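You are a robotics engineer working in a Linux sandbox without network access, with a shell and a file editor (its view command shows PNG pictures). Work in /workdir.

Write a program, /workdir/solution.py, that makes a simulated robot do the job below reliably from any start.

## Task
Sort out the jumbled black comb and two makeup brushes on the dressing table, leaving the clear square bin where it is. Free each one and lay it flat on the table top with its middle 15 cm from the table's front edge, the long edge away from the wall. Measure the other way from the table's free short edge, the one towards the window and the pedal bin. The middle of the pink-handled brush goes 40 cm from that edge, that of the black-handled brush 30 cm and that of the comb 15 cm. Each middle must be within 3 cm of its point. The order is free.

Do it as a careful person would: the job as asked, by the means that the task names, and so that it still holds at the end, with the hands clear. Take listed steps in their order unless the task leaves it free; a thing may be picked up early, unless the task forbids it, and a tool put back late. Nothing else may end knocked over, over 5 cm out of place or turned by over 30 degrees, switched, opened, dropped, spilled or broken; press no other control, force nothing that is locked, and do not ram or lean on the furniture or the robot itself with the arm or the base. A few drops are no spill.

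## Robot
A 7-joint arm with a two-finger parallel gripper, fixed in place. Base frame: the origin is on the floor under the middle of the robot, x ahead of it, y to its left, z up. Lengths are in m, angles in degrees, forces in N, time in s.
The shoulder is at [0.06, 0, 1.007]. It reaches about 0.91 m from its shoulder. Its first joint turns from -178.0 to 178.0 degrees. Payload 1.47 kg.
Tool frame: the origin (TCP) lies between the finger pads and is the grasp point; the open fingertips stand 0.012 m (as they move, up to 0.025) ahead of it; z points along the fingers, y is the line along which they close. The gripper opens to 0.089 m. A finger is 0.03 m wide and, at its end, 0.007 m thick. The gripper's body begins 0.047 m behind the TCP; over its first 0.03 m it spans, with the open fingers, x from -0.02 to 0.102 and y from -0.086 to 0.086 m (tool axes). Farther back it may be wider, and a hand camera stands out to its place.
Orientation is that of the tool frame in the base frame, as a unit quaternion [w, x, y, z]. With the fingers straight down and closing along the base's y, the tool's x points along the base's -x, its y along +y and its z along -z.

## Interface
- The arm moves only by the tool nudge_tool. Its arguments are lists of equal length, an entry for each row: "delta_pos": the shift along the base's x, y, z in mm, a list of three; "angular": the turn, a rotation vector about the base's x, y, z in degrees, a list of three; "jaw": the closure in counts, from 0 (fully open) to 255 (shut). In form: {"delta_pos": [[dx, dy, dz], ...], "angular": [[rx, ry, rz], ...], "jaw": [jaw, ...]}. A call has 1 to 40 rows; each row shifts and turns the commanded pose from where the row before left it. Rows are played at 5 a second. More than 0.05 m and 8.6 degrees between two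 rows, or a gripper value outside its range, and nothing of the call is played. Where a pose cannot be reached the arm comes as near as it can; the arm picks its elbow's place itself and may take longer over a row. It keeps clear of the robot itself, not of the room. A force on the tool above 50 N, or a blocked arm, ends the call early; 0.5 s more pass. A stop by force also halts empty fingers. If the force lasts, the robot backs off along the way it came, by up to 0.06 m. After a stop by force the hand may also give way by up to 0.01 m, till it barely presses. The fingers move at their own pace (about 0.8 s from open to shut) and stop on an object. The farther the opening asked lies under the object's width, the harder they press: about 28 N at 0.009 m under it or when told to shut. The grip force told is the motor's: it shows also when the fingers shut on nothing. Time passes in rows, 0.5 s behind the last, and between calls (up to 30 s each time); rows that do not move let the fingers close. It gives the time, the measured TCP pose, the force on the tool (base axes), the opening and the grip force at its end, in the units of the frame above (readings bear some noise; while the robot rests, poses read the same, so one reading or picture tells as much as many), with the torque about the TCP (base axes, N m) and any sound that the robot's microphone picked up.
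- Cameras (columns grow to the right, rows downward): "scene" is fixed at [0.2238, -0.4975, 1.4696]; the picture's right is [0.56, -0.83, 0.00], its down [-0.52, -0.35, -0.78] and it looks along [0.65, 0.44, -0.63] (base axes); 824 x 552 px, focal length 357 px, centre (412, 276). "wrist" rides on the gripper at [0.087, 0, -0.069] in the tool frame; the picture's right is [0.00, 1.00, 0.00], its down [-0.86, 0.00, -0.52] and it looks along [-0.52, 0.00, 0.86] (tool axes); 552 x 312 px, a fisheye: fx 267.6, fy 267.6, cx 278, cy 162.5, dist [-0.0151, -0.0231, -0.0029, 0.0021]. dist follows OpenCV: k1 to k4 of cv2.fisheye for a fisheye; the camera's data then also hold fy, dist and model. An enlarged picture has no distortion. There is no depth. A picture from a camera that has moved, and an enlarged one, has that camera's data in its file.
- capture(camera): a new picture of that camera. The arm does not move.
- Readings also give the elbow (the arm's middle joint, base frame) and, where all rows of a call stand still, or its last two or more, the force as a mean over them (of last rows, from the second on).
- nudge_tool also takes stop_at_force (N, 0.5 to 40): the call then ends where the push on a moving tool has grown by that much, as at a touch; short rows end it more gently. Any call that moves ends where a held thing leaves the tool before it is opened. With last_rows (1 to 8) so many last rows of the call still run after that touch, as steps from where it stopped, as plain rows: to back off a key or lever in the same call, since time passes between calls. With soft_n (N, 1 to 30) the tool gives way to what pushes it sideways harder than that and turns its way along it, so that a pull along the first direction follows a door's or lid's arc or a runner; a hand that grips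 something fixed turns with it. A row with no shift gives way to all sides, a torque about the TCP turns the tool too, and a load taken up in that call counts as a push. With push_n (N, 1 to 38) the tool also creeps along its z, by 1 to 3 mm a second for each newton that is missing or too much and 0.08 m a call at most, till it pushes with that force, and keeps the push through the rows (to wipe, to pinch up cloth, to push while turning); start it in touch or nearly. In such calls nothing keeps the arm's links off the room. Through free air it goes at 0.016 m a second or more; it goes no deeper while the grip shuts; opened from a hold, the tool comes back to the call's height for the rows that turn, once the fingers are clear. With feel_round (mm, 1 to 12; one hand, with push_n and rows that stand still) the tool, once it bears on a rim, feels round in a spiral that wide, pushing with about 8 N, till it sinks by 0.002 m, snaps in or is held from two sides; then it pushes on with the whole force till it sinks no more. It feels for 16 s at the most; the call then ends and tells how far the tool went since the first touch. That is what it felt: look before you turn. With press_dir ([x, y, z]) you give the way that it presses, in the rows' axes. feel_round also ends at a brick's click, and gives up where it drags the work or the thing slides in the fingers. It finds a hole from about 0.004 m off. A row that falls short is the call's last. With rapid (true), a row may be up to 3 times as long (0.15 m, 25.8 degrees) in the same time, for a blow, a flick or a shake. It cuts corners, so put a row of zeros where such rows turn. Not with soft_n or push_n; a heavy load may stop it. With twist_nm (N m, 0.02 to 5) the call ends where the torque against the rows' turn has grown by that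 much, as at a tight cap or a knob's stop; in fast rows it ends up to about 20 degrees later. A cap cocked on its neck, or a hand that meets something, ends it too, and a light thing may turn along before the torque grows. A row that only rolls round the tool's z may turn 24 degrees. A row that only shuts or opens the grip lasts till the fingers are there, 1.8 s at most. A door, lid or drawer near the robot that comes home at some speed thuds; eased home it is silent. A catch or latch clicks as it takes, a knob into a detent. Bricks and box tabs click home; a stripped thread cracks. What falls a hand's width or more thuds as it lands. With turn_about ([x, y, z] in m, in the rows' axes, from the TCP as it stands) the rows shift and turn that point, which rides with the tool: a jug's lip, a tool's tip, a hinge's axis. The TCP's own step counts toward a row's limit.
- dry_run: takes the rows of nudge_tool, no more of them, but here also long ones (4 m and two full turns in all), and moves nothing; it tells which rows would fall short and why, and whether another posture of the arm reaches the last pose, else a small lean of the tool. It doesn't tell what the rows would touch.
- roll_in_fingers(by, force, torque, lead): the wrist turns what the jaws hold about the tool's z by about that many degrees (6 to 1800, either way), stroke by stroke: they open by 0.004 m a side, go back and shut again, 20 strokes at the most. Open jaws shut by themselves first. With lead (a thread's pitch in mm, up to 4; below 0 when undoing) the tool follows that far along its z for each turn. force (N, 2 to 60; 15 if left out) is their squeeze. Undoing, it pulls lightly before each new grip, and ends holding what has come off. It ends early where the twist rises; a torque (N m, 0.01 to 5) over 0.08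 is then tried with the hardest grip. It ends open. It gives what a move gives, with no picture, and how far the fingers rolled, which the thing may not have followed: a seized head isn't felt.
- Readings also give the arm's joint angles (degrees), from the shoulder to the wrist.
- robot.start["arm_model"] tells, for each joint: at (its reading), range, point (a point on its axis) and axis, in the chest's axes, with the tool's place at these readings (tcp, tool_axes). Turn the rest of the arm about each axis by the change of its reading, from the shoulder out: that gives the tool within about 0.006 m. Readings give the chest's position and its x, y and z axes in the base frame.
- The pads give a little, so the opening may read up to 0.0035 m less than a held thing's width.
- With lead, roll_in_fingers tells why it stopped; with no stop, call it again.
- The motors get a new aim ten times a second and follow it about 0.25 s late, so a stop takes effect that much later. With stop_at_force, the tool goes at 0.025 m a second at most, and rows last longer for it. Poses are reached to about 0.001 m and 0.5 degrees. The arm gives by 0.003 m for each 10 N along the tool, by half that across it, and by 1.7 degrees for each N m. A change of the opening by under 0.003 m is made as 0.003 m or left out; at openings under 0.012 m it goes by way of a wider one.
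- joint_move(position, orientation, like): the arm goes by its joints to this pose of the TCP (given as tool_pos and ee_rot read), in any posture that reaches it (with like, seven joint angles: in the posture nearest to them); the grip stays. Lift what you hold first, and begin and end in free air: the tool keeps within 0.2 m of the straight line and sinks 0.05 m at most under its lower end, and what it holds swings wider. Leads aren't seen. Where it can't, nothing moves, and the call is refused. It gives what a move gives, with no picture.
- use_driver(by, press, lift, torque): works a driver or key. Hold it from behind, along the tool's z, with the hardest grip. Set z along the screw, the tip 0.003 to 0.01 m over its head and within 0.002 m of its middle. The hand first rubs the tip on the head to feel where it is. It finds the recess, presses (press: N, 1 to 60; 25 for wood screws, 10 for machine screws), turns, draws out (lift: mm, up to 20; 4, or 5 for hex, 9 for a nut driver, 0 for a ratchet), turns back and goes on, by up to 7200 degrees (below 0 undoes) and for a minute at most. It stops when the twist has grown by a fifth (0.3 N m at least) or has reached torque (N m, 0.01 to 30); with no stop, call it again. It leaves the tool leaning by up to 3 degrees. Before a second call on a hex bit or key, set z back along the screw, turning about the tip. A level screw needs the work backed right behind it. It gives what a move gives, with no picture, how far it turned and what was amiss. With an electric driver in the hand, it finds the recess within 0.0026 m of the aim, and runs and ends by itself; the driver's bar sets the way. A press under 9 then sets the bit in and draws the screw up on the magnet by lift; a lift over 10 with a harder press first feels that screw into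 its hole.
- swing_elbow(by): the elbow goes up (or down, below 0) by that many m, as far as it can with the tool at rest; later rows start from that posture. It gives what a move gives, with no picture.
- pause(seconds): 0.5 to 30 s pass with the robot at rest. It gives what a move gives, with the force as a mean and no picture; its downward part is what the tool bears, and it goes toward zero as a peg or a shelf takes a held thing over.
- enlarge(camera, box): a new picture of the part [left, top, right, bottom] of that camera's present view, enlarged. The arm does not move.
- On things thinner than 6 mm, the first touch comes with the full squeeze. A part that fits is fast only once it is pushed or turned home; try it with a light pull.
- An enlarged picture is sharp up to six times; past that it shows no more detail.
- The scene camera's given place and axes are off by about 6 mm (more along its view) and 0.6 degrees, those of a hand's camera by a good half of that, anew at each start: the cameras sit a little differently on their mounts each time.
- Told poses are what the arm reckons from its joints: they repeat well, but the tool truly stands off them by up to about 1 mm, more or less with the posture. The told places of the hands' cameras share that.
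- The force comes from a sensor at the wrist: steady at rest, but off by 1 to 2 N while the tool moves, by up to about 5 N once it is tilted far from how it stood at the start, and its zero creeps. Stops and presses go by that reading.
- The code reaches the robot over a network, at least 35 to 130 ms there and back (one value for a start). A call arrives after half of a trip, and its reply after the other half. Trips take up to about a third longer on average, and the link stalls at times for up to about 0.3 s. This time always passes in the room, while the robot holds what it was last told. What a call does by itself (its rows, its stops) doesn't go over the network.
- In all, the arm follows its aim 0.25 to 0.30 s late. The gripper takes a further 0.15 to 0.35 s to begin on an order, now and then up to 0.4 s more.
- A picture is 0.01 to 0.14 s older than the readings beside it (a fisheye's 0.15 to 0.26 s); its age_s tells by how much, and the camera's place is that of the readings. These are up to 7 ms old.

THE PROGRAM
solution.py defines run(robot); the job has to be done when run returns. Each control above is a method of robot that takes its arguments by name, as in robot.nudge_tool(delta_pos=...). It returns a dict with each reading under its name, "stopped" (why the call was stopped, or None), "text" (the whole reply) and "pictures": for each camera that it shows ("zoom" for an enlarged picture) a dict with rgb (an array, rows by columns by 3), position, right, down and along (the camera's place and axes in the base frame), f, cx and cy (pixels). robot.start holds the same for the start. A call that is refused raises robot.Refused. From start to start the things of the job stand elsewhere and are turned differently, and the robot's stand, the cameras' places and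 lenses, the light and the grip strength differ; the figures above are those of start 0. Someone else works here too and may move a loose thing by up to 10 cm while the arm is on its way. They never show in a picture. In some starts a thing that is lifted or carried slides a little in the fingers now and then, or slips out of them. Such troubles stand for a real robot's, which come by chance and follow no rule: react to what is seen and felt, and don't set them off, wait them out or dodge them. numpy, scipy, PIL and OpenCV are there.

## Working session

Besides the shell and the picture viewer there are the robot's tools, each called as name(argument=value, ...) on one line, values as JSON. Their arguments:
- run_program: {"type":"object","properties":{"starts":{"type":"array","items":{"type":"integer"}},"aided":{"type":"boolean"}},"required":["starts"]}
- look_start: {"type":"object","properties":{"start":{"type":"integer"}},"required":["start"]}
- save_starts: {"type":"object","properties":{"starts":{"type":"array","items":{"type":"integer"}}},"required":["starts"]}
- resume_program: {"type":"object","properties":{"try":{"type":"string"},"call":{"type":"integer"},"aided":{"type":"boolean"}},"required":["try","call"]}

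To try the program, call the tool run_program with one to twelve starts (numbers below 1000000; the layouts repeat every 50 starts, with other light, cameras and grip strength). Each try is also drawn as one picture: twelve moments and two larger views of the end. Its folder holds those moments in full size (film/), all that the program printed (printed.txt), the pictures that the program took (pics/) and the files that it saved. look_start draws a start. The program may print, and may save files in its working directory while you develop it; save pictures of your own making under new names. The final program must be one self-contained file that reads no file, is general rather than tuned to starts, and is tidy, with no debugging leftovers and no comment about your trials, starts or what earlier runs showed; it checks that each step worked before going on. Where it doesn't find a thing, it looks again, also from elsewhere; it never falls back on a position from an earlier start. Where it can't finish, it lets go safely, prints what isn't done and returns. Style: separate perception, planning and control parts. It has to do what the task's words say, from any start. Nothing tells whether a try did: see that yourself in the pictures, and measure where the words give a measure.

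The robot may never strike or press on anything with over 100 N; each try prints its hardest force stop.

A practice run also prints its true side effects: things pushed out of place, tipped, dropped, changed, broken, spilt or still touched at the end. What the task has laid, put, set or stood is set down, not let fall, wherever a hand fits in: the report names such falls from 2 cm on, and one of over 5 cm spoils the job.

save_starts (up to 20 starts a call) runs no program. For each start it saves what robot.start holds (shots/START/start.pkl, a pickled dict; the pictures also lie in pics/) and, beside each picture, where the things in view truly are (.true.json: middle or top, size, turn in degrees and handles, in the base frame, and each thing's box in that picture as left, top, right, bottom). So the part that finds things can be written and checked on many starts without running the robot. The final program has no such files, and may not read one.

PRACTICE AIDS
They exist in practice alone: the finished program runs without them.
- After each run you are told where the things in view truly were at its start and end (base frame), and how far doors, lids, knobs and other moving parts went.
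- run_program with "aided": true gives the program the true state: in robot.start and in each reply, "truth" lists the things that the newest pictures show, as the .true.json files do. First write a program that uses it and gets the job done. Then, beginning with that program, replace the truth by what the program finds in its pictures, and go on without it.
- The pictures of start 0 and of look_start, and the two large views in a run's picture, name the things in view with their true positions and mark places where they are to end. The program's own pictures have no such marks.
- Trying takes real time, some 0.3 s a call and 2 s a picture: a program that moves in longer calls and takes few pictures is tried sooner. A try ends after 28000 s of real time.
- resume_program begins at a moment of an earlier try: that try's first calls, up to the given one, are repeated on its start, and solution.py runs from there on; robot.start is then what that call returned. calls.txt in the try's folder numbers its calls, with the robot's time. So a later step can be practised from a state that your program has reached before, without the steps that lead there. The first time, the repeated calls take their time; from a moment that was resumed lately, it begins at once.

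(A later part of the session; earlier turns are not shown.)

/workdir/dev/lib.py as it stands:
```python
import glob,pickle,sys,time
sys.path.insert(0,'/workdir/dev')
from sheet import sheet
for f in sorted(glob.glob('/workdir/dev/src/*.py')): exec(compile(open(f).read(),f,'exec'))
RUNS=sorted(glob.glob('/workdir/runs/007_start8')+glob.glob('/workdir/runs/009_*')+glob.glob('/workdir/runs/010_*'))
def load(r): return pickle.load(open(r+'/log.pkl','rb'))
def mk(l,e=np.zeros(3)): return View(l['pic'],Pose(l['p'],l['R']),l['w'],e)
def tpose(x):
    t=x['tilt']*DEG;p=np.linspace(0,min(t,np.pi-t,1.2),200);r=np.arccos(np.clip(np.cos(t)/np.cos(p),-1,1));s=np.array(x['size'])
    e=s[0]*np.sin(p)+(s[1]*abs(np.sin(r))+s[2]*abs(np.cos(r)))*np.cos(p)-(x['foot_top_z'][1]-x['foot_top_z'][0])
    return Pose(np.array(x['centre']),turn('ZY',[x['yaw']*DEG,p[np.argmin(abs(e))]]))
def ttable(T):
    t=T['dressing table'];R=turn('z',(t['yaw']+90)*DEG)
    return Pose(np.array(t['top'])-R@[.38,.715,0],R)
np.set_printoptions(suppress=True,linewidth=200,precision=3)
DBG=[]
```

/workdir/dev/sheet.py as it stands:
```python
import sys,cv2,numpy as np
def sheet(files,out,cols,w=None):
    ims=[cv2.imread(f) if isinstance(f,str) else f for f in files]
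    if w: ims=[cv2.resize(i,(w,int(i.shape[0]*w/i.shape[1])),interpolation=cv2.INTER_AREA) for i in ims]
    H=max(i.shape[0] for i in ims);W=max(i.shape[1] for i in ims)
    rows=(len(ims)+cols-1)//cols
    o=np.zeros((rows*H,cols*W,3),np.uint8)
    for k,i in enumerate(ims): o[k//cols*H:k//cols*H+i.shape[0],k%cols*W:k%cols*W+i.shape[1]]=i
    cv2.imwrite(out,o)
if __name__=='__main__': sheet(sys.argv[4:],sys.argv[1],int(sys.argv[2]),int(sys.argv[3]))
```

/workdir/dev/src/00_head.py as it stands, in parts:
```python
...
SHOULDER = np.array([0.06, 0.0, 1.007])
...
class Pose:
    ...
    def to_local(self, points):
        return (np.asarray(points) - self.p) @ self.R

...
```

```bash
cd /workdir && cat runs/012_start3/trace.txt | cut -c1-200
```

```text
view 0 t 4.7 [44.3, -24.2, 0.6, 124.4, 0.1, 37.9, -0.1]
view 1 t 8.2 [14.7, -24.2, 0.4, 124.5, -0.1, 37.8, 0.2]
view 2 t 11.0 [-14.8, -24.3, 0.0, 124.6, -0.3, 37.8, 0.3]
view 3 t 14.5 [-44.0, -24.1, -0.6, 124.6, -1.0, 37.5, 0.9]
    guess 0.223
view 4 t 24.4 [4.8, -2.1, 4.7, 120.7, 0.3, 30.4, -0.2]
view 5 t 27.6 [26.1, -18.8, 0.8, 137.4, 0.4, 30.3, -0.1]
    [0.485, 0.792]
view 6 t 30.4 [28.8, -10.7, 3.8, 118.2, 1.2, 34.7, -0.5]
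view 7 t 33.1 [53.0, -11.7, 2.2, 119.3, 0.4, 34.2, -0.3]
view 8 t 35.6 [61.6, 5.5, 14.2, 100.4, -2.4, 36.5, 1.7]
    search [0.498 0.625 0.8154 y35 p1 r-0] [0.64, 0.66, 0.65]
    search [0.488 0.632 0.7846 y-91 p9 r0] [0.73, 0.71, 0.52]
    search [0.493 0.632 0.7739 y-0 p-4 r0] [0.55, 0.48, 0.05]
view 9 t 42.3 [53.8, 26.0, -1.5, 98.7, 7.5, 21.4, 35.4]
view 10 t 45.8 [55.9, 26.2, 3.9, 98.4, -9.2, 21.6, -34.4]
view 11 t 48.6 [55.5, 43.0, 0.8, 62.3, -0.7, 52.5, 0.4]
    comb [0.500 0.626 0.8170 y-146 p-1 r-2] [0.73, 0.78, 0.68]
    pink-handled brush [0.488 0.631 0.7907 y-91 p8 r0] [0.82, 0.66, 0.76]
    black-handled brush [0.492 0.632 0.7769 y-1 p-3 r0] [0.35, 0.43, 0.4]
    bin [0.491, 0.632, 0.783] 0.455
TRANSFER comb cost 0.8 1.2 held [0.0, 0.0, 0.015] [-0.94, 0.0, -0.342] open 0.062 False spare 0.036 0.155 clear 0.0134 rel z 0.7866 lean 18.754
jaw 0.0620 0.0621 0.0 [0.0, -0.3, 0.2] 
move {} t 59.9 True z 0.8869 off [-1.5  0.4  1.1] w 0.0621 0.1 [0.1, -0.4, -0.2]  
view 12 t 61.1 [59.2, 52.2, -5.4, 58.5, -0.7, 51.5, 22.6]
    shows comb 0.769 0.002 0.002 -0.002
move {'step': 0.004, 'stop_at_force': 5} t 63.7 True z 0.8521 off [0.8 0.2 0.5] w 0.0621 0.0 [0.1, -0.3, 0.4]  
move {'step': 0.002, 'stop_at_force': 4} t 66.5 True z 0.8302 off [-0.3  0.1 -1.4] w 0.0621 0.1 [0.0, -0.4, 0.4]  
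jaw 0.0280 0.04 27.6 [0.0, -0.4, 0.5] 
move {'step': 0.005, 'stop_at_force': 12} t 70.2 True z 0.8617 off [-0.8 -0.5  0.3] w 0.04 28.3 [-0.1, -0.3, 0.0]  
move {} t 76.0 True z 0.8072 off [ 0.6 -0.3  0.6] w 0.04 28.0 [0.0, 0.0, 0.4]  
move {'step': 0.003, 'stop_at_force': 4} t 77.5 True z 0.7958 off [ 0.1 -0.4 -0.8] w 0.04 28.0 [-0.3, -0.4, 0.2]  
move {'step': 0.001, 'stop_at_force': 3} t 80.4 False z 0.7881 off [ 0.4 -0.2  9.5] w 0.04 27.9 [-0.2, -0.2, 0.5] stopped in row 12: the force on the tool changed by as much  
jaw 0.0460 0.0467 0.1 [0.2, -0.3, -0.1] 
jaw 0.0620 0.0621 0.2 [0.1, -0.2, 0.1] 
move {'step': 0.015} t 85.1 True z 0.8769 off [-0.3  0.1  0.2] w 0.0621 0.2 [0.3, -0.4, -0.1]  
view 13 t 86.3 [8.1, 27.2, 9.3, 102.2, 9.9, 33.9, -36.8]
jaw 0.0888 0.0888 0.0 [0.2, -0.3, -0.1] 
    shows comb 0.910 0.001 0.001 -0.006
view 14 t 91.3 [53.3, 26.1, -1.1, 98.5, 6.4, 21.7, 36.7]
view 15 t 94.8 [56.7, 26.0, 2.9, 98.9, -8.6, 21.2, -34.9]
view 16 t 97.7 [55.6, 43.1, 0.4, 62.3, -0.4, 52.7, 0.3]
    pink-handled brush [0.488 0.630 0.7909 y-91 p8 r0] [1.0, 0.98, 0.95]
    black-handled brush [0.492 0.633 0.7779 y-0 p-4 r-0] [0.83, 0.68, 0.78]
    comb [0.576 0.791 0.7732 y-45 p-0 r1] [0.25, 0.25, 0.2]
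    bin [0.491, 0.632, 0.782] 0.498
TRANSFER pink-handled brush cost 1.7 1.8 held [-0.034, 0.0, 0.006] [-0.966, 0.0, -0.259] open 0.036 False spare 0.036 0.162 clear 0.0133 rel z 0.7864 lean 25.033
jaw 0.0356 0.0365 0.0 [0.1, -0.3, 0.1] 
move {} t 109.9 True z 0.8792 off [-0.2  0.5 -0.2] w 0.0365 0.1 [-0.2, -0.4, -0.1]  
view 17 t 111.1 [51.1, 54.2, 9.2, 59.8, -4.2, 41.7, -32.4]
    shows pink-handled brush 0.965 0.001 0.001 -0.016
move {'step': 0.004, 'stop_at_force': 5} t 114.5 True z 0.8302 off [-0.4  0.5  0.3] w 0.0365 0.0 [0.2, -0.2, 0.2]  
move {'step': 0.002, 'stop_at_force': 4} t 117.3 True z 0.8106 off [-0.4  0.1  0.7] w 0.0365 0.1 [0.3, -0.2, -0.2]  
jaw 0.0016 0.0135 26.1 [0.3, -0.2, 0.0] 
move {'step': 0.005, 'stop_at_force': 12} t 122.2 True z 0.878 off [-0.4  0.2  0.2] w 0.0135 26.3 [0.1, -0.2, 0.0]  
move {} t 125.8 True z 0.8066 off [-0.5  0.2  0.2] w 0.0132 26.8 [0.1, 0.2, -0.2]  
move {'step': 0.003, 'stop_at_force': 4} t 127.3 True z 0.7962 off [ 0.5 -0.6 -0.2] w 0.0132 26.1 [0.1, -0.3, -0.2]  
move {'step': 0.001, 'stop_at_force': 3} t 129.2 False z 0.794 off [ 0.4  0.3 15.6] w 0.0132 26.1 [0.1, -0.2, 0.9] stopped in row 6: the force on the tool changed by as much a 
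move {'step': 0.001, 'stop_at_force': 6} t 131.4 True z 0.789 off [0.1 0.2 2.6] w 0.0132 26.0 [0.5, -0.2, 3.8]  
jaw 0.0192 0.02 0.1 [0.0, -1.7, 3.1] 
jaw 0.0356 0.0359 0.1 [1.1, -1.3, 2.2] 
move {'step': 0.015} t 135.5 True z 0.874 off [-1.1  0.4 -1.4] w 0.0359 0.0 [-0.1, -0.2, 0.1]  
view 18 t 136.7 [42.1, 24.7, -0.6, 103.4, 1.0, 40.6, -4.7]
jaw 0.0888 0.0888 0.1 [0.2, -0.1, -0.1] 
    shows pink-handled brush 0.876 0.005 0.001 -0.000
view 19 t 141.3 [55.0, 26.9, -3.1, 97.3, 7.6, 22.2, 35.8]
view 20 t 144.8 [57.9, 26.8, 1.4, 97.5, -6.5, 21.9, -36.4]
view 21 t 147.7 [55.4, 44.6, 0.4, 59.6, -0.2, 54.0, 0.0]
    black-handled brush [0.492 0.633 0.7775 y-0 p-4 r-0] [0.85, 0.74, 0.85]
    comb [0.578 0.789 0.7746 y135 p-1 r5] [0.27, 0.26, 0.18]
    pink-handled brush [0.482 0.470 0.8370 y164 p-42 r0] [0.0, 0.68, 0.0]
    bin [0.492, 0.632, 0.783] 0.494
TRANSFER black-handled brush cost 2.1 2.4 held [-0.005, 0.0, 0.019] [0.985, -0.0, 0.174] open 0.036 False spare 0.025 0.185 clear 0.0098 rel z 0.7893 lean 17.145
jaw 0.0362 0.0365 0.2 [0.0, -0.4, 0.1] 
move {} t 159.7 True z 0.8771 off [-0.2 -0.8 -1.3] w 0.0365 0.0 [0.3, -0.4, 0.1]  
view 22 t 160.9 [63.0, 56.4, -12.0, 52.7, 4.2, 55.3, 56.8]
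    shows black-handled brush 0.832 0.001 0.001 0.003
move {'step': 0.004, 'stop_at_force': 5} t 164.8 True z 0.817 off [-0.3 -0.7  0.5] w 0.0365 0.0 [0.4, -0.3, 0.4]  
move {'step': 0.002, 'stop_at_force': 4} t 167.7 True z 0.7961 off [-0.1  0.3 -0.4] w 0.0365 0.0 [0.3, -0.3, 0.3]  
jaw 0.0022 0.0157 27.4 [0.4, -0.3, 0.4] 
move {'step': 0.005, 'stop_at_force': 12} t 172.5 True z 0.8647 off [0.1 0.5 0.5] w 0.0157 28.2 [0.3, 0.1, 0.1]  
move {} t 177.1 True z 0.8112 off [ 0.3 -0.4  0.3] w 0.0143 27.5 [0.0, -0.2, -0.2]  
move {'step': 0.003, 'stop_at_force': 4} t 178.6 True z 0.7994 off [0.7 0.3 0.1] w 0.0143 27.3 [0.6, -0.2, 1.7]  
move {'step': 0.001, 'stop_at_force': 3} t 180.1 False z 0.799 off [-0.4 -0.1 17.7] w 0.0143 27.5 [-0.3, -0.3, 0.8] stopped in row 4: the force on the tool changed by as much a 
move {'step': 0.001, 'stop_at_force': 6} t 182.2 False z 0.7983 off [0.6 0.5 9. ] w 0.0143 27.9 [0.1, 0.0, 0.5] stopped in row 8: the force on the tool changed by as much a 
jaw 0.0203 0.02 0.0 [-0.2, -0.2, 0.2] 
jaw 0.0362 0.0373 0.0 [-0.2, -0.2, 0.4] 
move {'step': 0.015} t 186.8 True z 0.8763 off [-0.6 -0.8  0.5] w 0.0373 0.0 [0.2, -0.1, 0.4]  
view 23 t 187.9 [28.4, 20.7, 2.7, 109.9, 4.0, 36.3, -17.3]
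jaw 0.0888 0.0883 0.1 [0.0, -0.1, 0.2] 
    shows black-handled brush 0.659 0.003 0.006 0.039
view 24 t 192.5 [31.6, -1.0, -4.3, 132.1, 6.6, 19.2, 35.0]
view 25 t 196.0 [35.7, -1.0, 0.4, 132.2, -6.4, 18.8, -35.1]
view 26 t 198.8 [33.9, 11.7, -2.3, 108.1, 0.8, 42.2, -0.6]
    pink-handled brush [0.493 0.380 0.7745 y-136 p-4 r0] [1.0, 1.0, 0.99]
    comb [0.668 0.206 0.7635 y44 p-0 r1] [0.92, 0.85, 0.89]
    black-handled brush [0.563 0.317 0.7744 y47 p-4 r-0] [0.79, 0.7, 0.62]
    bin [0.627, 0.276, 0.857] 0.025
view 27 t 208.7 [17.9, -4.7, 5.5, 128.0, 8.2, 27.2, 31.9]
view 28 t 212.1 [37.6, -4.6, -0.5, 128.0, -7.3, 27.0, -32.5]
view 29 t 214.8 [33.6, 12.6, -3.7, 98.7, 1.0, 50.7, -0.6]
    pink-handled brush [0.493 0.380 0.7751 y-136 p-4 r0] [1.0, 1.0, 0.99]
    comb [0.668 0.206 0.7640 y44 p-1 r1] [0.9, 0.84, 0.9]
    black-handled brush [0.563 0.317 0.7748 y47 p-4 r0] [0.82, 0.67, 0.59]
    bin [0.543, 0.242, 0.901] 0.030
view 30 t 224.2 [37.5, -3.9, -0.8, 135.4, 6.3, 18.9, 35.1]
view 31 t 227.8 [44.3, -4.0, 1.6, 135.6, -6.7, 18.6, -34.5]
view 32 t 230.6 [41.3, 8.6, -0.1, 112.1, 0.3, 41.2, -0.1]
    pink-handled brush [0.492 0.381 0.7736 y-136 p-3 r0] [0.99, 1.0, 0.98]
    black-handled brush [0.561 0.319 0.7722 y46 p-6 r0] [0.8, 0.91, 0.72]
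    comb [0.379 0.262 0.7668 y136 p3 r4] [0.03, -0.01, 0.34]
    bin [0.392, 0.52, 0.788] 0.030
view 33 t 240.4 [18.0, -4.7, 5.4, 128.0, 8.4, 27.2, 31.6]
view 34 t 244.5 [37.9, -4.7, -0.8, 127.9, -7.7, 27.5, -32.1]
view 35 t 248.1 [33.8, 12.5, -3.9, 99.0, 1.2, 50.4, -0.7]
    pink-handled brush [0.493 0.380 0.7752 y-136 p-3 r0] [0.99, 1.0, 0.99]
    comb [0.668 0.206 0.7641 y-136 p0 r-1] [0.9, 0.85, 0.9]
    black-handled brush [0.563 0.317 0.7745 y47 p-4 r0] [0.82, 0.68, 0.59]
    bin [0.538, 0.245, 0.837] 0.030
view 36 t 258.7 [37.8, -4.0, -1.1, 135.5, 6.9, 18.7, 34.5]
view 37 t 262.1 [44.6, -4.0, 1.2, 135.7, -6.4, 18.5, -34.9]
view 38 t 264.9 [41.7, 8.8, -0.4, 112.0, 0.0, 41.2, 0.0]
    pink-handled brush [0.492 0.381 0.7736 y-136 p-3 r0] [1.0, 1.0, 0.98]
    black-handled brush [0.561 0.319 0.7722 y46 p-6 r0] [0.8, 0.91, 0.72]
    comb [0.346 0.295 0.7653 y135 p-0 r2] [0.01, 0.03, 0.34]
    bin [0.395, 0.517, 0.779] 0.032
view 39 t 274.9 [17.4, -4.8, 6.0, 128.0, 8.8, 27.3, 31.4]
view 40 t 279.2 [38.6, -4.8, -1.4, 128.3, -8.2, 26.6, -31.5]
view 41 t 282.0 [34.4, 12.6, -4.6, 98.7, 1.5, 50.7, -0.9]
    pink-handled brush [0.493 0.380 0.7750 y-136 p-4 r-0] [0.99, 1.0, 0.99]
    comb [0.668 0.206 0.7637 y-136 p-0 r-1] [0.91, 0.85, 0.89]
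    black-handled brush [0.563 0.317 0.7744 y47 p-4 r0] [0.82, 0.67, 0.59]
    bin [0.542, 0.243, 0.895] 0.027
view 42 t 291.2 [38.4, -4.0, -1.6, 135.6, 6.6, 18.6, 34.7]
view 43 t 294.7 [45.1, -4.1, 0.7, 135.6, -6.8, 18.7, -34.6]
view 44 t 297.5 [42.2, 8.6, -0.9, 112.2, 0.2, 41.1, -0.1]
    pink-handled brush [0.492 0.381 0.7735 y-136 p-3 r0] [1.0, 1.0, 0.98]
    black-handled brush [0.561 0.319 0.7725 y46 p-6 r-0] [0.8, 0.91, 0.74]
    comb [0.375 0.266 0.7654 y-44 p-2 r-1] [0.13, 0.01, 0.28]
    bin [0.391, 0.52, 0.802] 0.034
view 45 t 306.6 [18.0, -4.8, 5.3, 128.0, 8.8, 27.2, 31.2]
view 46 t 310.0 [38.5, -4.8, -1.4, 128.1, -8.1, 27.0, -31.8]
view 47 t 312.7 [34.3, 12.6, -4.5, 98.8, 1.5, 50.6, -1.1]
    pink-handled brush [0.493 0.380 0.7753 y-136 p-4 r0] [0.99, 1.0, 0.99]
    comb [0.668 0.206 0.7641 y-136 p0 r-1] [0.9, 0.85, 0.9]
    black-handled brush [0.563 0.317 0.7746 y47 p-4 r-0] [0.82, 0.68, 0.6]
    bin [0.542, 0.243, 0.896] 0.032
view 48 t 321.9 [38.3, -4.0, -1.6, 135.6, 6.6, 18.6, 34.6]
view 49 t 325.4 [45.0, -4.0, 0.8, 135.6, -6.7, 18.6, -34.8]
view 50 t 328.2 [42.0, 8.7, -0.8, 112.2, 0.3, 41.0, -0.3]
    pink-handled brush [0.492 0.381 0.7737 y-136 p-3 r0] [1.0, 1.0, 0.97]
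    black-handled brush [0.561 0.319 0.7726 y46 p-6 r0] [0.8, 0.92, 0.73]
    comb [0.335 0.305 0.7631 y-45 p-1 r-1] [0.01, 0.06, 0.29]
    bin [0.423, 0.489, 0.779] 0.030
view 51 t 337.2 [18.3, -4.7, 5.0, 128.0, 8.6, 27.1, 31.6]
view 52 t 340.5 [38.1, -4.7, -0.9, 127.9, -7.8, 27.4, -32.2]
view 53 t 343.4 [33.9, 12.7, -4.1, 98.7, 1.4, 50.6, -0.9]
    pink-handled brush [0.493 0.380 0.7749 y-136 p-3 r0] [1.0, 1.0, 0.99]
    comb [0.668 0.206 0.7639 y44 p-0 r1] [0.91, 0.86, 0.9]
    black-handled brush [0.563 0.317 0.7744 y47 p-4 r0] [0.82, 0.67, 0.59]
    bin [0.561, 0.229, 0.808] 0.026
TABLE [0.671 -0.006 0.7590 y45 p0 r0] mount [-0.002, 0.001, 0.01]
```

```bash
cd /workdir && sed -n 15,200p runs/012_start13/trace.txt | cut -c1-200
```

```text
view 9 t 42.1 [14.8, -11.5, 38.8, 140.7, 26.4, 19.8, 19.2]
view 10 t 46.2 [82.2, -9.7, -20.1, 141.1, -16.2, 18.8, -27.1]
view 11 t 48.7 [56.8, 3.4, 0.9, 118.9, 0.1, 39.6, -0.3]
    comb [0.364 0.457 0.8154 y-145 p-1 r-0] [0.68, 0.76, 0.8]
    pink-handled brush [0.352 0.461 0.7894 y-91 p7 r0] [0.82, 0.66, 0.74]
    black-handled brush [0.356 0.463 0.7766 y-1 p-5 r0] [0.41, 0.29, 0.36]
    bin [0.356, 0.463, 0.785] 0.406
TRANSFER comb cost 0.2 0.3 held [0.01, -0.0, 0.013] [-0.996, 0.0, -0.087] open 0.062 False spare 0.198 0.094 clear 0.0092 rel z 0.7821 lean 4.070
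jaw 0.0620 0.0621 0.0 [0.1, 0.4, 0.0] 
move {} t 58.9 True z 0.8796 off [ 0.7 -0.  -0.5] w 0.0621 0.1 [0.0, -0.2, 0.3]  
view 12 t 60.0 [57.7, 15.9, -0.7, 112.7, -1.3, 47.7, 23.3]
    shows comb 0.823 0.002 0.000 0.018
move {'step': 0.004, 'stop_at_force': 5} t 62.5 True z 0.8476 off [-0.5  0.3 -0.1] w 0.0621 0.0 [0.5, 0.0, 0.6]  
move {'step': 0.002, 'stop_at_force': 4} t 65.0 True z 0.8272 off [ 0.8 -0.2 -0.5] w 0.0621 0.0 [0.4, 0.2, 0.6]  
jaw 0.0280 0.0397 27.6 [0.4, 0.1, 0.8] 
move {'step': 0.005, 'stop_at_force': 12} t 68.1 True z 0.857 off [-0.1 -0.2  0.9] w 0.0397 27.9 [0.1, 0.0, 0.3]  
move {} t 71.7 False z 0.801 off [-159.2  164.8   -1.1] w 0.028 0.0 [0.0, -0.4, 0.1] stopped in row 16: the held thing left the tool; the command 
jaw 0.0620 0.0621 0.1 [0.1, -0.3, 0.5] 
move {'step': 0.015} t 74.6 True z 0.8725 off [0.2 0.2 0.3] w 0.0621 0.0 [0.3, 0.0, 0.2]  
jaw 0.0888 0.0888 0.1 [0.2, 0.4, 0.4] 
view 13 t 78.7 [3.3, -8.1, 20.7, 139.6, 15.7, 18.6, 27.7]
view 14 t 81.9 [39.4, -7.7, -6.5, 139.7, -10.3, 18.4, -31.4]
view 15 t 84.5 [35.4, 5.1, -7.2, 117.0, 0.9, 39.9, -0.5]
    comb [0.508 0.305 0.7606 y-141 p-0 r-1] [0.9, 0.92, 0.94]
    pink-handled brush None [0.0, 0.0, 0.0]
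    black-handled brush None [0.0, 0.0, 0.0]
    bin [0.427, 0.332, 0.642] 0.030
TRANSFER comb cost 9.0 9.1 held [0.0, 0.0, 0.022] [-1.0, 0.0, 0.0] open 0.062 True spare 0.181 0.069 clear 0.0674 rel z 0.7809 lean 0.000
jaw 0.0620 0.0621 0.1 [0.0, 0.1, 0.5] 
move {} t 89.1 True z 0.8718 off [-0.4  0.2  0.8] w 0.0621 0.1 [0.1, -0.1, 0.5]  
view 16 t 90.2 [37.2, 19.5, -3.2, 108.1, 1.1, 52.5, -5.0]
    shows comb 0.937 0.001 0.002 0.004
move {'step': 0.004, 'stop_at_force': 5} t 94.5 True z 0.8008 off [-0.4 -0.2 -0.1] w 0.0621 0.0 [0.4, 0.0, 0.3]  
move {'step': 0.002, 'stop_at_force': 4} t 96.6 True z 0.7847 off [-0.5  0.  -0.2] w 0.0621 0.1 [0.1, 0.1, 0.8]  
move {'step': 0.001, 'stop_at_force': 3} t 98.4 False z 0.7801 off [-0.1  0.   8.7] w 0.0621 0.1 [0.2, 0.2, 0.5] stopped in row 6: the force on the tool changed by as much a 
move {'step': 0.002} t 99.4 True z 0.7835 off [-0.4 -0.1 -0.1] w 0.0621 0.0 [0.2, 0.2, 0.4]  
jaw 0.0280 0.04 28.2 [0.3, -0.4, 1.3] 
move {'step': 0.005, 'stop_at_force': 12} t 102.1 True z 0.8012 off [0.3 0.  0.3] w 0.04 28.4 [0.0, 0.1, 0.2]  
move {} t 105.9 True z 0.8005 off [ 0.6  0.6 -0.4] w 0.04 28.2 [0.4, 0.2, 0.5]  
move {'step': 0.003, 'stop_at_force': 4} t 107.3 True z 0.7908 off [ 0.  -0.4 -0.1] w 0.04 27.5 [0.1, 0.1, 0.7]  
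move {'step': 0.001, 'stop_at_force': 3} t 110.0 False z 0.7836 off [ 0.7  0.2 10.7] w 0.04 27.9 [0.4, -0.2, 0.8] stopped in row 11: the force on the tool changed by as much  
jaw 0.0460 0.0461 0.0 [0.3, 0.1, 0.3] 
jaw 0.0620 0.0621 0.1 [0.4, -0.1, 0.4] 
move {'step': 0.015} t 114.1 True z 0.8707 off [-0.6 -0.3 -0.3] w 0.0621 0.1 [0.0, 0.0, 0.1]  
view 17 t 115.2 [11.0, 42.2, -3.3, 72.2, 2.5, 65.6, -37.8]
jaw 0.0888 0.0888 0.1 [0.1, -0.1, 0.4] 
    shows comb 0.967 0.001 0.002 0.004
view 18 t 120.1 [14.6, -11.7, 39.0, 140.7, 26.3, 19.9, 19.7]
view 19 t 123.4 [82.1, -9.8, -20.1, 141.2, -16.4, 18.9, -27.0]
view 20 t 125.9 [57.0, 3.1, 0.6, 119.5, 0.1, 39.1, -0.1]
    pink-handled brush [0.352 0.461 0.7888 y-91 p8 r0] [1.0, 0.99, 0.99]
    black-handled brush [0.357 0.463 0.7758 y-0 p-4 r0] [0.76, 0.6, 0.68]
    comb [0.216 0.367 0.7732 y-52 p8 r7] [0.06, 0.09, 0.35]
    bin [0.356, 0.463, 0.783] 0.455
TRANSFER pink-handled brush cost 0.7 0.7 held [-0.035, -0.0, 0.012] [-1.0, 0.0, 0.0] open 0.036 False spare 0.177 0.129 clear 0.0113 rel z 0.7828 lean 7.886
jaw 0.0356 0.0355 0.0 [0.4, 0.1, 0.3] 
move {} t 141.5 True z 0.8722 off [ 0.2  0.8 -0.6] w 0.0355 0.1 [0.3, -0.2, 0.8]  
view 21 t 142.6 [53.2, 21.2, 5.5, 107.5, 2.8, 44.7, -32.4]
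    shows pink-handled brush 0.823 0.001 0.002 -0.003
move {'step': 0.004, 'stop_at_force': 5} t 145.7 True z 0.8257 off [-0.4 -0.8  0.3] w 0.0355 0.1 [0.5, -0.1, 0.6]  
move {'step': 0.002, 'stop_at_force': 4} t 148.4 True z 0.8055 off [-0.5  0.7  0.1] w 0.0355 0.0 [0.4, -0.2, 0.7]  
jaw 0.0016 0.0131 24.6 [0.2, -0.3, 0.4] 
move {'step': 0.005, 'stop_at_force': 12} t 153.0 True z 0.8729 off [-0.4 -0.5 -0.5] w 0.0131 25.3 [0.2, 0.0, -0.1]  
move {} t 156.7 True z 0.8025 off [-0.3 -0.9 -0.3] w 0.0131 25.0 [0.0, -0.4, 0.3]  
move {'step': 0.003, 'stop_at_force': 4} t 158.1 True z 0.7927 off [ 0.4 -0.1 -0.1] w 0.0131 25.0 [0.4, -0.4, 0.4]  
move {'step': 0.001, 'stop_at_force': 3} t 160.7 False z 0.7852 off [-0.2 -0.1 10.4] w 0.0131 24.7 [0.0, -0.5, 0.9] stopped in row 10: the force on the tool changed by as much  
jaw 0.0191 0.02 0.0 [0.1, -0.6, 0.8] 
jaw 0.0356 0.036 0.0 [0.1, -0.5, 0.6] 
move {'step': 0.015} t 165.0 True z 0.8723 off [-0.7 -0.3  0.4] w 0.036 0.2 [0.3, -0.3, -0.1]  
view 22 t 166.1 [39.8, 28.5, -10.0, 94.2, 4.2, 60.8, -16.4]
jaw 0.0888 0.0888 0.0 [0.7, -0.5, 0.3] 
    shows pink-handled brush 0.878 0.004 0.000 0.008
view 23 t 170.5 [14.0, -10.7, 39.3, 139.9, 24.5, 20.0, 21.2]
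view 24 t 173.8 [80.5, -8.9, -18.8, 140.5, -15.5, 18.6, -27.8]
view 25 t 176.2 [58.9, 4.2, -1.5, 118.1, -0.1, 39.8, 0.1]
    black-handled brush [0.356 0.464 0.7760 y-0 p-4 r0] [0.82, 0.73, 0.86]
    comb [0.208 0.360 0.7619 y-46 p0 r-1] [0.07, 0.07, 0.33]
    pink-handled brush None [0.0, 0.0, 0.0]
    bin [0.356, 0.463, 0.781] 0.431
TRANSFER black-handled brush cost 0.2 0.2 held [0.015, -0.0, 0.012] [0.996, -0.0, -0.087] open 0.036 False spare 0.179 0.152 clear 0.0122 rel z 0.7824 lean 0.839
jaw 0.0362 0.0368 0.0 [0.1, -0.5, 0.3] 
move {} t 189.2 True z 0.8714 off [-0.1  0.1  0.2] w 0.0368 0.1 [0.6, -0.4, 0.3]  
view 26 t 190.3 [62.8, 19.6, -4.8, 107.9, 3.1, 52.7, 56.8]
    shows black-handled brush 0.876 0.000 0.002 0.003
move {'step': 0.004, 'stop_at_force': 5} t 194.4 True z 0.8073 off [-0.2 -0.3 -0.8] w 0.0368 0.0 [0.1, -0.7, 0.7]  
move {'step': 0.002, 'stop_at_force': 4} t 197.0 True z 0.7886 off [-0.7 -0.   0.5] w 0.0368 0.0 [0.5, -0.3, 0.6]  
jaw 0.0022 0.0141 28.1 [0.3, -0.4, 0.4] 
move {'step': 0.005, 'stop_at_force': 12} t 201.7 True z 0.8563 off [-0.7  0.2  0.1] w 0.0141 27.8 [0.4, -0.4, 0.2]  
move {} t 206.8 False z 0.8019 off [ 1.5 -0.5 -0.5] w 0.0016 0.1 [0.4, -0.4, 0.2] stopped in row 21: the held thing left the tool; the command 
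jaw 0.0362 0.0365 0.0 [0.4, -0.5, 0.5] 
move {'step': 0.015} t 209.7 True z 0.8715 off [-0.2 -0.2  0.1] w 0.0365 0.1 [0.5, -0.3, -0.1]  
jaw 0.0888 0.0888 0.1 [0.5, -0.3, 0.0] 
view 27 t 214.3 [16.3, -3.2, -0.1, 135.2, 7.3, 18.0, 34.0]
view 28 t 217.6 [22.9, -3.2, 2.3, 134.9, -7.1, 18.5, -34.2]
view 29 t 220.3 [20.8, 9.4, -0.1, 111.5, 0.1, 41.0, -0.1]
    comb [0.706 0.103 0.7613 y45 p0 r-7] [0.96, 0.76, 0.94]
    pink-handled brush [0.531 0.274 0.7723 y-135 p-4 r-0] [1.0, 0.97, 0.92]
    black-handled brush [0.602 0.207 0.7706 y41 p-7 r0] [0.73, 0.74, 0.73]
    bin [0.579, 0.061, 0.706] 0.033
view 30 t 229.6 [1.8, -6.8, 10.4, 130.5, 10.2, 26.8, 30.2]
view 31 t 232.8 [34.0, -6.8, -7.6, 130.5, -9.4, 26.8, -30.8]
view 32 t 235.3 [18.7, 10.3, 0.7, 102.1, -0.3, 49.3, 0.2]
    comb [0.707 0.104 0.7617 y-135 p-1 r5] [0.97, 0.81, 0.96]
    pink-handled brush [0.531 0.274 0.7728 y-135 p-4 r-0] [0.99, 0.98, 0.93]
    black-handled brush [0.602 0.207 0.7704 y41 p-6 r0] [0.7, 0.76, 0.72]
    bin [0.727, 0.074, 0.771] 0.031
TABLE [0.708 -0.112 0.7570 y45 p0 r0] mount [-0.003, 0.002, 0.005]
```

```bash
cd /workdir && for r in runs/011_* runs/012_*; do echo $r $(grep -E "^    guess|^    \[" $r/trace.txt | tr -d '\n') $(grep TABLE $r/trace.txt); done; echo; grep -h TRANSFER runs/012_*/trace.txt | sed 's/held.*open/open/' | sort; echo; grep -h "shows" runs/01[12]_*/trace.txt | awk '{print $2,$(NF-3),$(NF-2),$(NF-1),$NF}' | sort -k2 -n | head -8; ls shots shots/0; python3 -c "
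import json,glob
for f in glob.glob('shots/4/**/*.true.json',recursive=True):
    d=json.load(open(f));print(f,type(d))
    for x in (d if isinstance(d,list) else d.get('things',d)): print(x)
"
```

```text
runs/011_start11 guess 0.279 [0.741, 0.936] TABLE [0.779 -0.042 0.7580 y45 p0 r0] mount [-0.003, -0.0, 0.006]
runs/011_start12 guess 0.342 [0.79, 0.937] TABLE [0.673 -0.008 0.7560 y45 p0 r0] mount [-0.001, -0.0, 0.008]
runs/011_start8 guess 0.429 [0.795, 0.931] TABLE [0.523 -0.532 0.7580 y0 p0 r0] mount [0.001, -0.002, 0.0]
runs/012_start0 guess 0.294 [0.881, 0.938] TABLE [0.712 0.032 0.7580 y45 p0 r0] mount [-0.005, 0.001, 0.01]
runs/012_start1 guess 0.197 [0.577, 0.829] TABLE [0.744 -0.009 0.7560 y45 p0 r0] mount [-0.002, -0.003, 0.003]
runs/012_start13 guess 0.434 [0.799, 0.93] TABLE [0.708 -0.112 0.7570 y45 p0 r0] mount [-0.003, 0.002, 0.005]
runs/012_start14 guess 0.366 [0.885, 0.935] TABLE [0.709 -0.114 0.7570 y45 p0 r0] mount [-0.002, -0.002, 0.001]
runs/012_start18 guess 0.254 [0.686, 0.837] TABLE [0.637 -0.040 0.7590 y45 p0 r0] mount [0.0, -0.001, 0.001]
runs/012_start2 guess 0.448 [0.914, 0.938] TABLE [0.673 -0.005 0.7580 y45 p0 r0] mount [-0.002, 0.005, 0.009]
runs/012_start20 guess 0.281 [0.735, 0.935] TABLE [0.518 -0.532 0.7570 y-0 p0 r0] mount [-0.004, -0.002, 0.003]
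runs/012_start22 guess 0.422 [0.923, 0.931] TABLE [0.674 -0.077 0.7580 y45 p0 r0] mount [-0.001, -0.004, 0.006]
runs/012_start27 guess 0.325 [0.765, 0.936] TABLE [0.709 -0.038 0.7590 y45 p0 r0] mount [-0.004, 0.0, -0.002]
runs/012_start3 guess 0.223 [0.485, 0.792] TABLE [0.671 -0.006 0.7590 y45 p0 r0] mount [-0.002, 0.001, 0.01]
runs/012_start4 guess 0.227 [0.63, 0.853] TABLE [0.671 -0.004 0.7590 y45 p0 r0] mount [-0.002, 0.002, 0.007]
runs/012_start9 guess 0.320 [0.909, 0.929] TABLE [0.707 0.031 0.7580 y45 p0 r0] mount [-0.003, 0.005, 0.004]

TRANSFER black-handled brush cost 0.2 0.2 open 0.036 False spare 0.179 0.152 clear 0.0122 rel z 0.7824 lean 0.839
TRANSFER black-handled brush cost 0.3 0.3 open 0.036 False spare 0.152 0.143 clear 0.0181 rel z 0.7824 lean 1.673
TRANSFER black-handled brush cost 0.3 0.4 open 0.036 False spare 0.117 0.161 clear 0.0179 rel z 0.7834 lean 1.251
TRANSFER black-handled brush cost 0.6 0.7 open 0.036 False spare 0.082 0.165 clear 0.0161 rel z 0.7844 lean 1.430
TRANSFER black-handled brush cost 0.8 0.8 open 0.036 False spare 0.032 0.143 clear 0.0102 rel z 0.7860 lean 3.466
TRANSFER black-handled brush cost 0.8 0.8 open 0.036 False spare 0.160 0.160 clear 0.0098 rel z 0.7850 lean 2.756
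TRANSFER black-handled brush cost 0.8 0.8 open 0.036 False spare 0.175 0.110 clear 0.0107 rel z 0.7850 lean 3.259
TRANSFER black-handled brush cost 1.4 1.6 open 0.036 False spare 0.028 0.140 clear 0.0101 rel z 0.7876 lean 13.354
TRANSFER black-handled brush cost 2.1 2.4 open 0.036 False spare 0.025 0.185 clear 0.0098 rel z 0.7893 lean 17.145
TRANSFER black-handled brush cost 5.7 6.1 open 0.036 False spare 0.011 0.203 clear 0.0056 rel z 0.7899 lean 21.287
TRANSFER black-handled brush cost 8.5 9.2 open 0.036 False spare 0.007 0.156 clear 0.0036 rel z 0.7876 lean 25.713
TRANSFER black-handled brush cost 9.3 10.6 open 0.041 False spare 0.011 0.166 clear 0.0046 rel z 0.7904 lean 34.497
TRANSFER comb cost 0.1 0.1 open 0.062 False spare 0.034 0.072 clear 0.0104 rel z 0.7841 lean 4.709
TRANSFER comb cost 0.1 0.2 open 0.062 False spare 0.165 0.098 clear 0.0096 rel z 0.7831 lean 5.283
TRANSFER comb cost 0.1 0.2 open 0.062 False spare 0.173 0.086 clear 0.0095 rel z 0.7821 lean 5.033
TRANSFER comb cost 0.2 0.2 open 0.062 False spare 0.107 0.141 clear 0.0093 rel z 0.7841 lean 5.523
TRANSFER comb cost 0.2 0.3 open 0.062 False spare 0.139 0.115 clear 0.0087 rel z 0.7831 lean 5.620
TRANSFER comb cost 0.2 0.3 open 0.062 False spare 0.190 0.062 clear 0.0094 rel z 0.7831 lean 5.419
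TRANSFER comb cost 0.2 0.3 open 0.062 False spare 0.198 0.094 clear 0.0092 rel z 0.7821 lean 4.070
TRANSFER comb cost 0.2 0.4 open 0.062 False spare 0.038 0.069 clear 0.0134 rel z 0.7841 lean 10.085
TRANSFER comb cost 0.8 1.2 open 0.062 False spare 0.036 0.155 clear 0.0134 rel z 0.7866 lean 18.754
TRANSFER comb cost 1.4 1.9 open 0.062 False spare 0.024 0.162 clear 0.0104 rel z 0.7866 lean 19.382
TRANSFER comb cost 1.6 2.4 open 0.062 False spare 0.027 0.099 clear 0.0095 rel z 0.7850 lean 24.261
TRANSFER comb cost 1.6 2.4 open 0.062 False spare 0.027 0.109 clear 0.0102 rel z 0.7840 lean 24.826
TRANSFER comb cost 9.0 9.1 open 0.062 True spare 0.181 0.069 clear 0.0674 rel z 0.7809 lean 0.000
TRANSFER pink-handled brush cost 0.7 0.7 open 0.036 False spare 0.088 0.141 clear 0.0114 rel z 0.7848 lean 7.802
TRANSFER pink-handled brush cost 0.7 0.7 open 0.036 False spare 0.118 0.139 clear 0.0114 rel z 0.7838 lean 7.421
TRANSFER pink-handled brush cost 0.7 0.7 open 0.036 False spare 0.152 0.094 clear 0.0108 rel z 0.7838 lean 8.064
TRANSFER pink-handled brush cost 0.7 0.7 open 0.036 False spare 0.156 0.129 clear 0.0114 rel z 0.7828 lean 7.602
TRANSFER pink-handled brush cost 0.7 0.7 open 0.036 False spare 0.163 0.042 clear 0.0117 rel z 0.7838 lean 7.660
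TRANSFER pink-handled brush cost 0.7 0.7 open 0.036 False spare 0.177 0.129 clear 0.0113 rel z 0.7828 lean 7.886
TRANSFER pink-handled brush cost 0.9 0.9 open 0.036 False spare 0.035 0.109 clear 0.0117 rel z 0.7843 lean 12.832
TRANSFER pink-handled brush cost 1.1 1.1 open 0.036 False spare 0.034 0.085 clear 0.0126 rel z 0.7845 lean 17.924
TRANSFER pink-handled brush cost 1.7 1.8 open 0.036 False spare 0.036 0.162 clear 0.0133 rel z 0.7864 lean 25.033
TRANSFER pink-handled brush cost 2.5 2.8 open 0.036 False spare 0.027 0.180 clear 0.0136 rel z 0.7872 lean 30.057
TRANSFER pink-handled brush cost 3.3 3.9 open 0.036 False spare 0.029 0.156 clear 0.0062 rel z 0.7847 lean 34.004
TRANSFER pink-handled brush cost 3.7 4.2 open 0.036 False spare 0.026 0.163 clear 0.0059 rel z 0.7857 lean 34.045

black-handled 0.659 0.003 0.006 0.039
comb 0.691 0.002 0.002 -0.010
comb 0.710 0.002 0.000 0.021
black-handled 0.726 0.002 0.003 -0.052
black-handled 0.745 0.001 0.005 -0.005
black-handled 0.753 0.001 0.003 0.000
pink-handled 0.757 0.001 0.002 -0.010
black-handled 0.758 0.001 0.005 -0.014
shots:
0
1
10
11
12
13
14
15
16
17
18
19
2
20
21
22
23
24
25
26
27
28
29
3
4
5
6
7
8
9

shots/0:
pics
start.pkl
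shots/4/pics/000_wrist.true.json <class 'dict'>
{'name': 'comb', 'centre': [0.515, 0.643, 0.816], 'size': [0.175, 0.04, 0.004], 'yaw': 35.0, 'tilt': 0, 'foot_top_z': [0.814, 0.818], 'box': [445, 124, 479, 216]}
{'name': 'dressing table', 'top': [0.431, 0.771, 0.76], 'size': [1.38, 0.72], 'yaw': -45.0, 'box': [127, -112, 552, 314]}
{'name': 'makeup brush', 'centre': [0.503, 0.648, 0.792], 'size': [0.173, 0.031, 0.031], 'yaw': -89.0, 'tilt': 25, 'foot_top_z': [0.756, 0.829], 'box': [415, 138, 497, 175]}
{'name': 'makeup brush', 'centre': [0.509, 0.65, 0.779], 'size': [0.173, 0.031, 0.031], 'yaw': 0.0, 'tilt': 0, 'foot_top_z': [0.763, 0.795], 'box': [431, 104, 472, 209]}
{'name': 'square bin', 'centre': [0.508, 0.65, 0.787], 'size': [0.153, 0.153, 0.054], 'yaw': -45.0, 'tilt': 0, 'foot_top_z': [0.76, 0.814], 'box': [406, 92, 503, 224]}
shots/4/pics/000_scene.true.json <class 'dict'>
{'name': 'comb', 'centre': [0.515, 0.643, 0.816], 'size': [0.175, 0.04, 0.004], 'yaw': 35.0, 'tilt': 0, 'foot_top_z': [0.814, 0.818], 'box': [356, 287, 390, 306]}
{'name': 'dressing table', 'top': [0.431, 0.771, 0.76], 'size': [1.38, 0.72], 'yaw': -45.0, 'box': [139, 247, 542, 549]}
{'name': 'makeup brush', 'centre': [0.503, 0.648, 0.792], 'size': [0.173, 0.031, 0.031], 'yaw': -89.0, 'tilt': 25, 'foot_top_z': [0.756, 0.829], 'box': [361, 292, 386, 319]}
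{'name': 'makeup brush', 'centre': [0.509, 0.65, 0.779], 'size': [0.173, 0.031, 0.031], 'yaw': 0.0, 'tilt': 0, 'foot_top_z': [0.763, 0.795], 'box': [349, 294, 395, 313]}
{'name': 'square bin', 'centre': [0.508, 0.65, 0.787], 'size': [0.153, 0.153, 0.054], 'yaw': -45.0, 'tilt': 0, 'foot_top_z': [0.76, 0.814], 'box': [344, 287, 397, 319]}
```

```bash
cd /workdir && cat > dev/t7.py <<'E'
exec(open('dev/lib.py').read())
import json
for s in range(30):
    T={}
    for f in glob.glob(f'shots/{s}/pics/*.true.json'):
        d=json.load(open(f))
        for x in d['things']: T[x['name']]=x
    tb=ttable(T);b=T.get('square bin',T['comb'])
    print(s,'bin',tb.to_local(b['centre'])[:2],'shoulder',tb.to_local(SHOULDER)[:2],'dist %.3f'%np.linalg.norm((b['centre']-SHOULDER)[:2]),[k for k in T if k not in('comb','dressing table','makeup brush','square bin')])
E
python3 dev/t7.py
python3 - <<'E'
import sys,cv2,glob
sys.path.insert(0,'/workdir/dev')
from sheet import sheet
import pickle
ims=[]
for s in (4,18,0):
    L=pickle.load(open(f'/workdir/runs/012_start{s}/log.pkl','rb'))
    for i in (8,12,22): ims.append(L[i]['pic']['rgb'][...,::-1].copy())
sheet(ims,'/workdir/dev/a.png',3,552)
E
```

```text
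0 bin [0.236 0.564] shoulder [-0.477  0.432] dist 0.726 []
1 bin [0.322 0.565] shoulder [-0.478  0.482] dist 0.804 []
2 bin [0.129 0.574] shoulder [-0.428  0.432] dist 0.574 []
3 bin [0.326 0.565] shoulder [-0.428  0.432] dist 0.765 []
4 bin [0.349 0.575] shoulder [-0.428  0.432] dist 0.789 []
5 bin [0.244 0.575] shoulder [-0.377  0.482] dist 0.628 []
6 bin [0.343 0.575] shoulder [-0.377  0.482] dist 0.726 ['lip balm stick cap']
7 bin [0.193 0.574] shoulder [-0.428  0.482] dist 0.627 []
8 bin [0.348 0.565] shoulder [-0.46   0.525] dist 0.809 ['lip balm stick cap']
9 bin [0.066 0.575] shoulder [-0.477  0.432] dist 0.562 []
10 bin [0.256 0.575] shoulder [-0.428  0.432] dist 0.698 []
11 bin [0.303 0.564] shoulder [-0.478  0.532] dist 0.781 []
12 bin [0.259 0.564] shoulder [-0.428  0.432] dist 0.699 []
13 bin [0.16  0.651] shoulder [-0.377  0.532] dist 0.550 []
14 bin [0.16 0.72] shoulder [-0.377  0.532] dist 0.569 ['lip balm stick cap', 'lip balm stick']
15 bin [0.125 0.575] shoulder [-0.478  0.482] dist 0.610 []
16 bin [0.209 0.575] shoulder [-0.428  0.432] dist 0.652 []
17 bin [0.329 0.565] shoulder [-0.46   0.525] dist 0.790 []
18 bin [0.16  0.765] shoulder [-0.377  0.433] dist 0.632 []
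19 bin [0.234 0.575] shoulder [-0.428  0.533] dist 0.663 []
20 bin [0.345 0.565] shoulder [-0.46   0.525] dist 0.806 []
21 bin [0.314 0.575] shoulder [-0.478  0.482] dist 0.797 []
22 bin [0.16  0.754] shoulder [-0.377  0.482] dist 0.602 []
23 bin [0.325 0.565] shoulder [-0.428  0.432] dist 0.764 []
24 bin [0.21  0.574] shoulder [-0.428  0.482] dist 0.644 []
25 bin [0.263 0.565] shoulder [-0.478  0.482] dist 0.745 []
26 bin [0.16 0.73] shoulder [-0.428  0.483] dist 0.637 ['lip balm stick cap']
27 bin [0.275 0.564] shoulder [-0.428  0.482] dist 0.707 []
28 bin [0.217 0.574] shoulder [-0.428  0.482] dist 0.651 []
29 bin [0.339 0.565] shoulder [-0.428  0.482] dist 0.771 []
```

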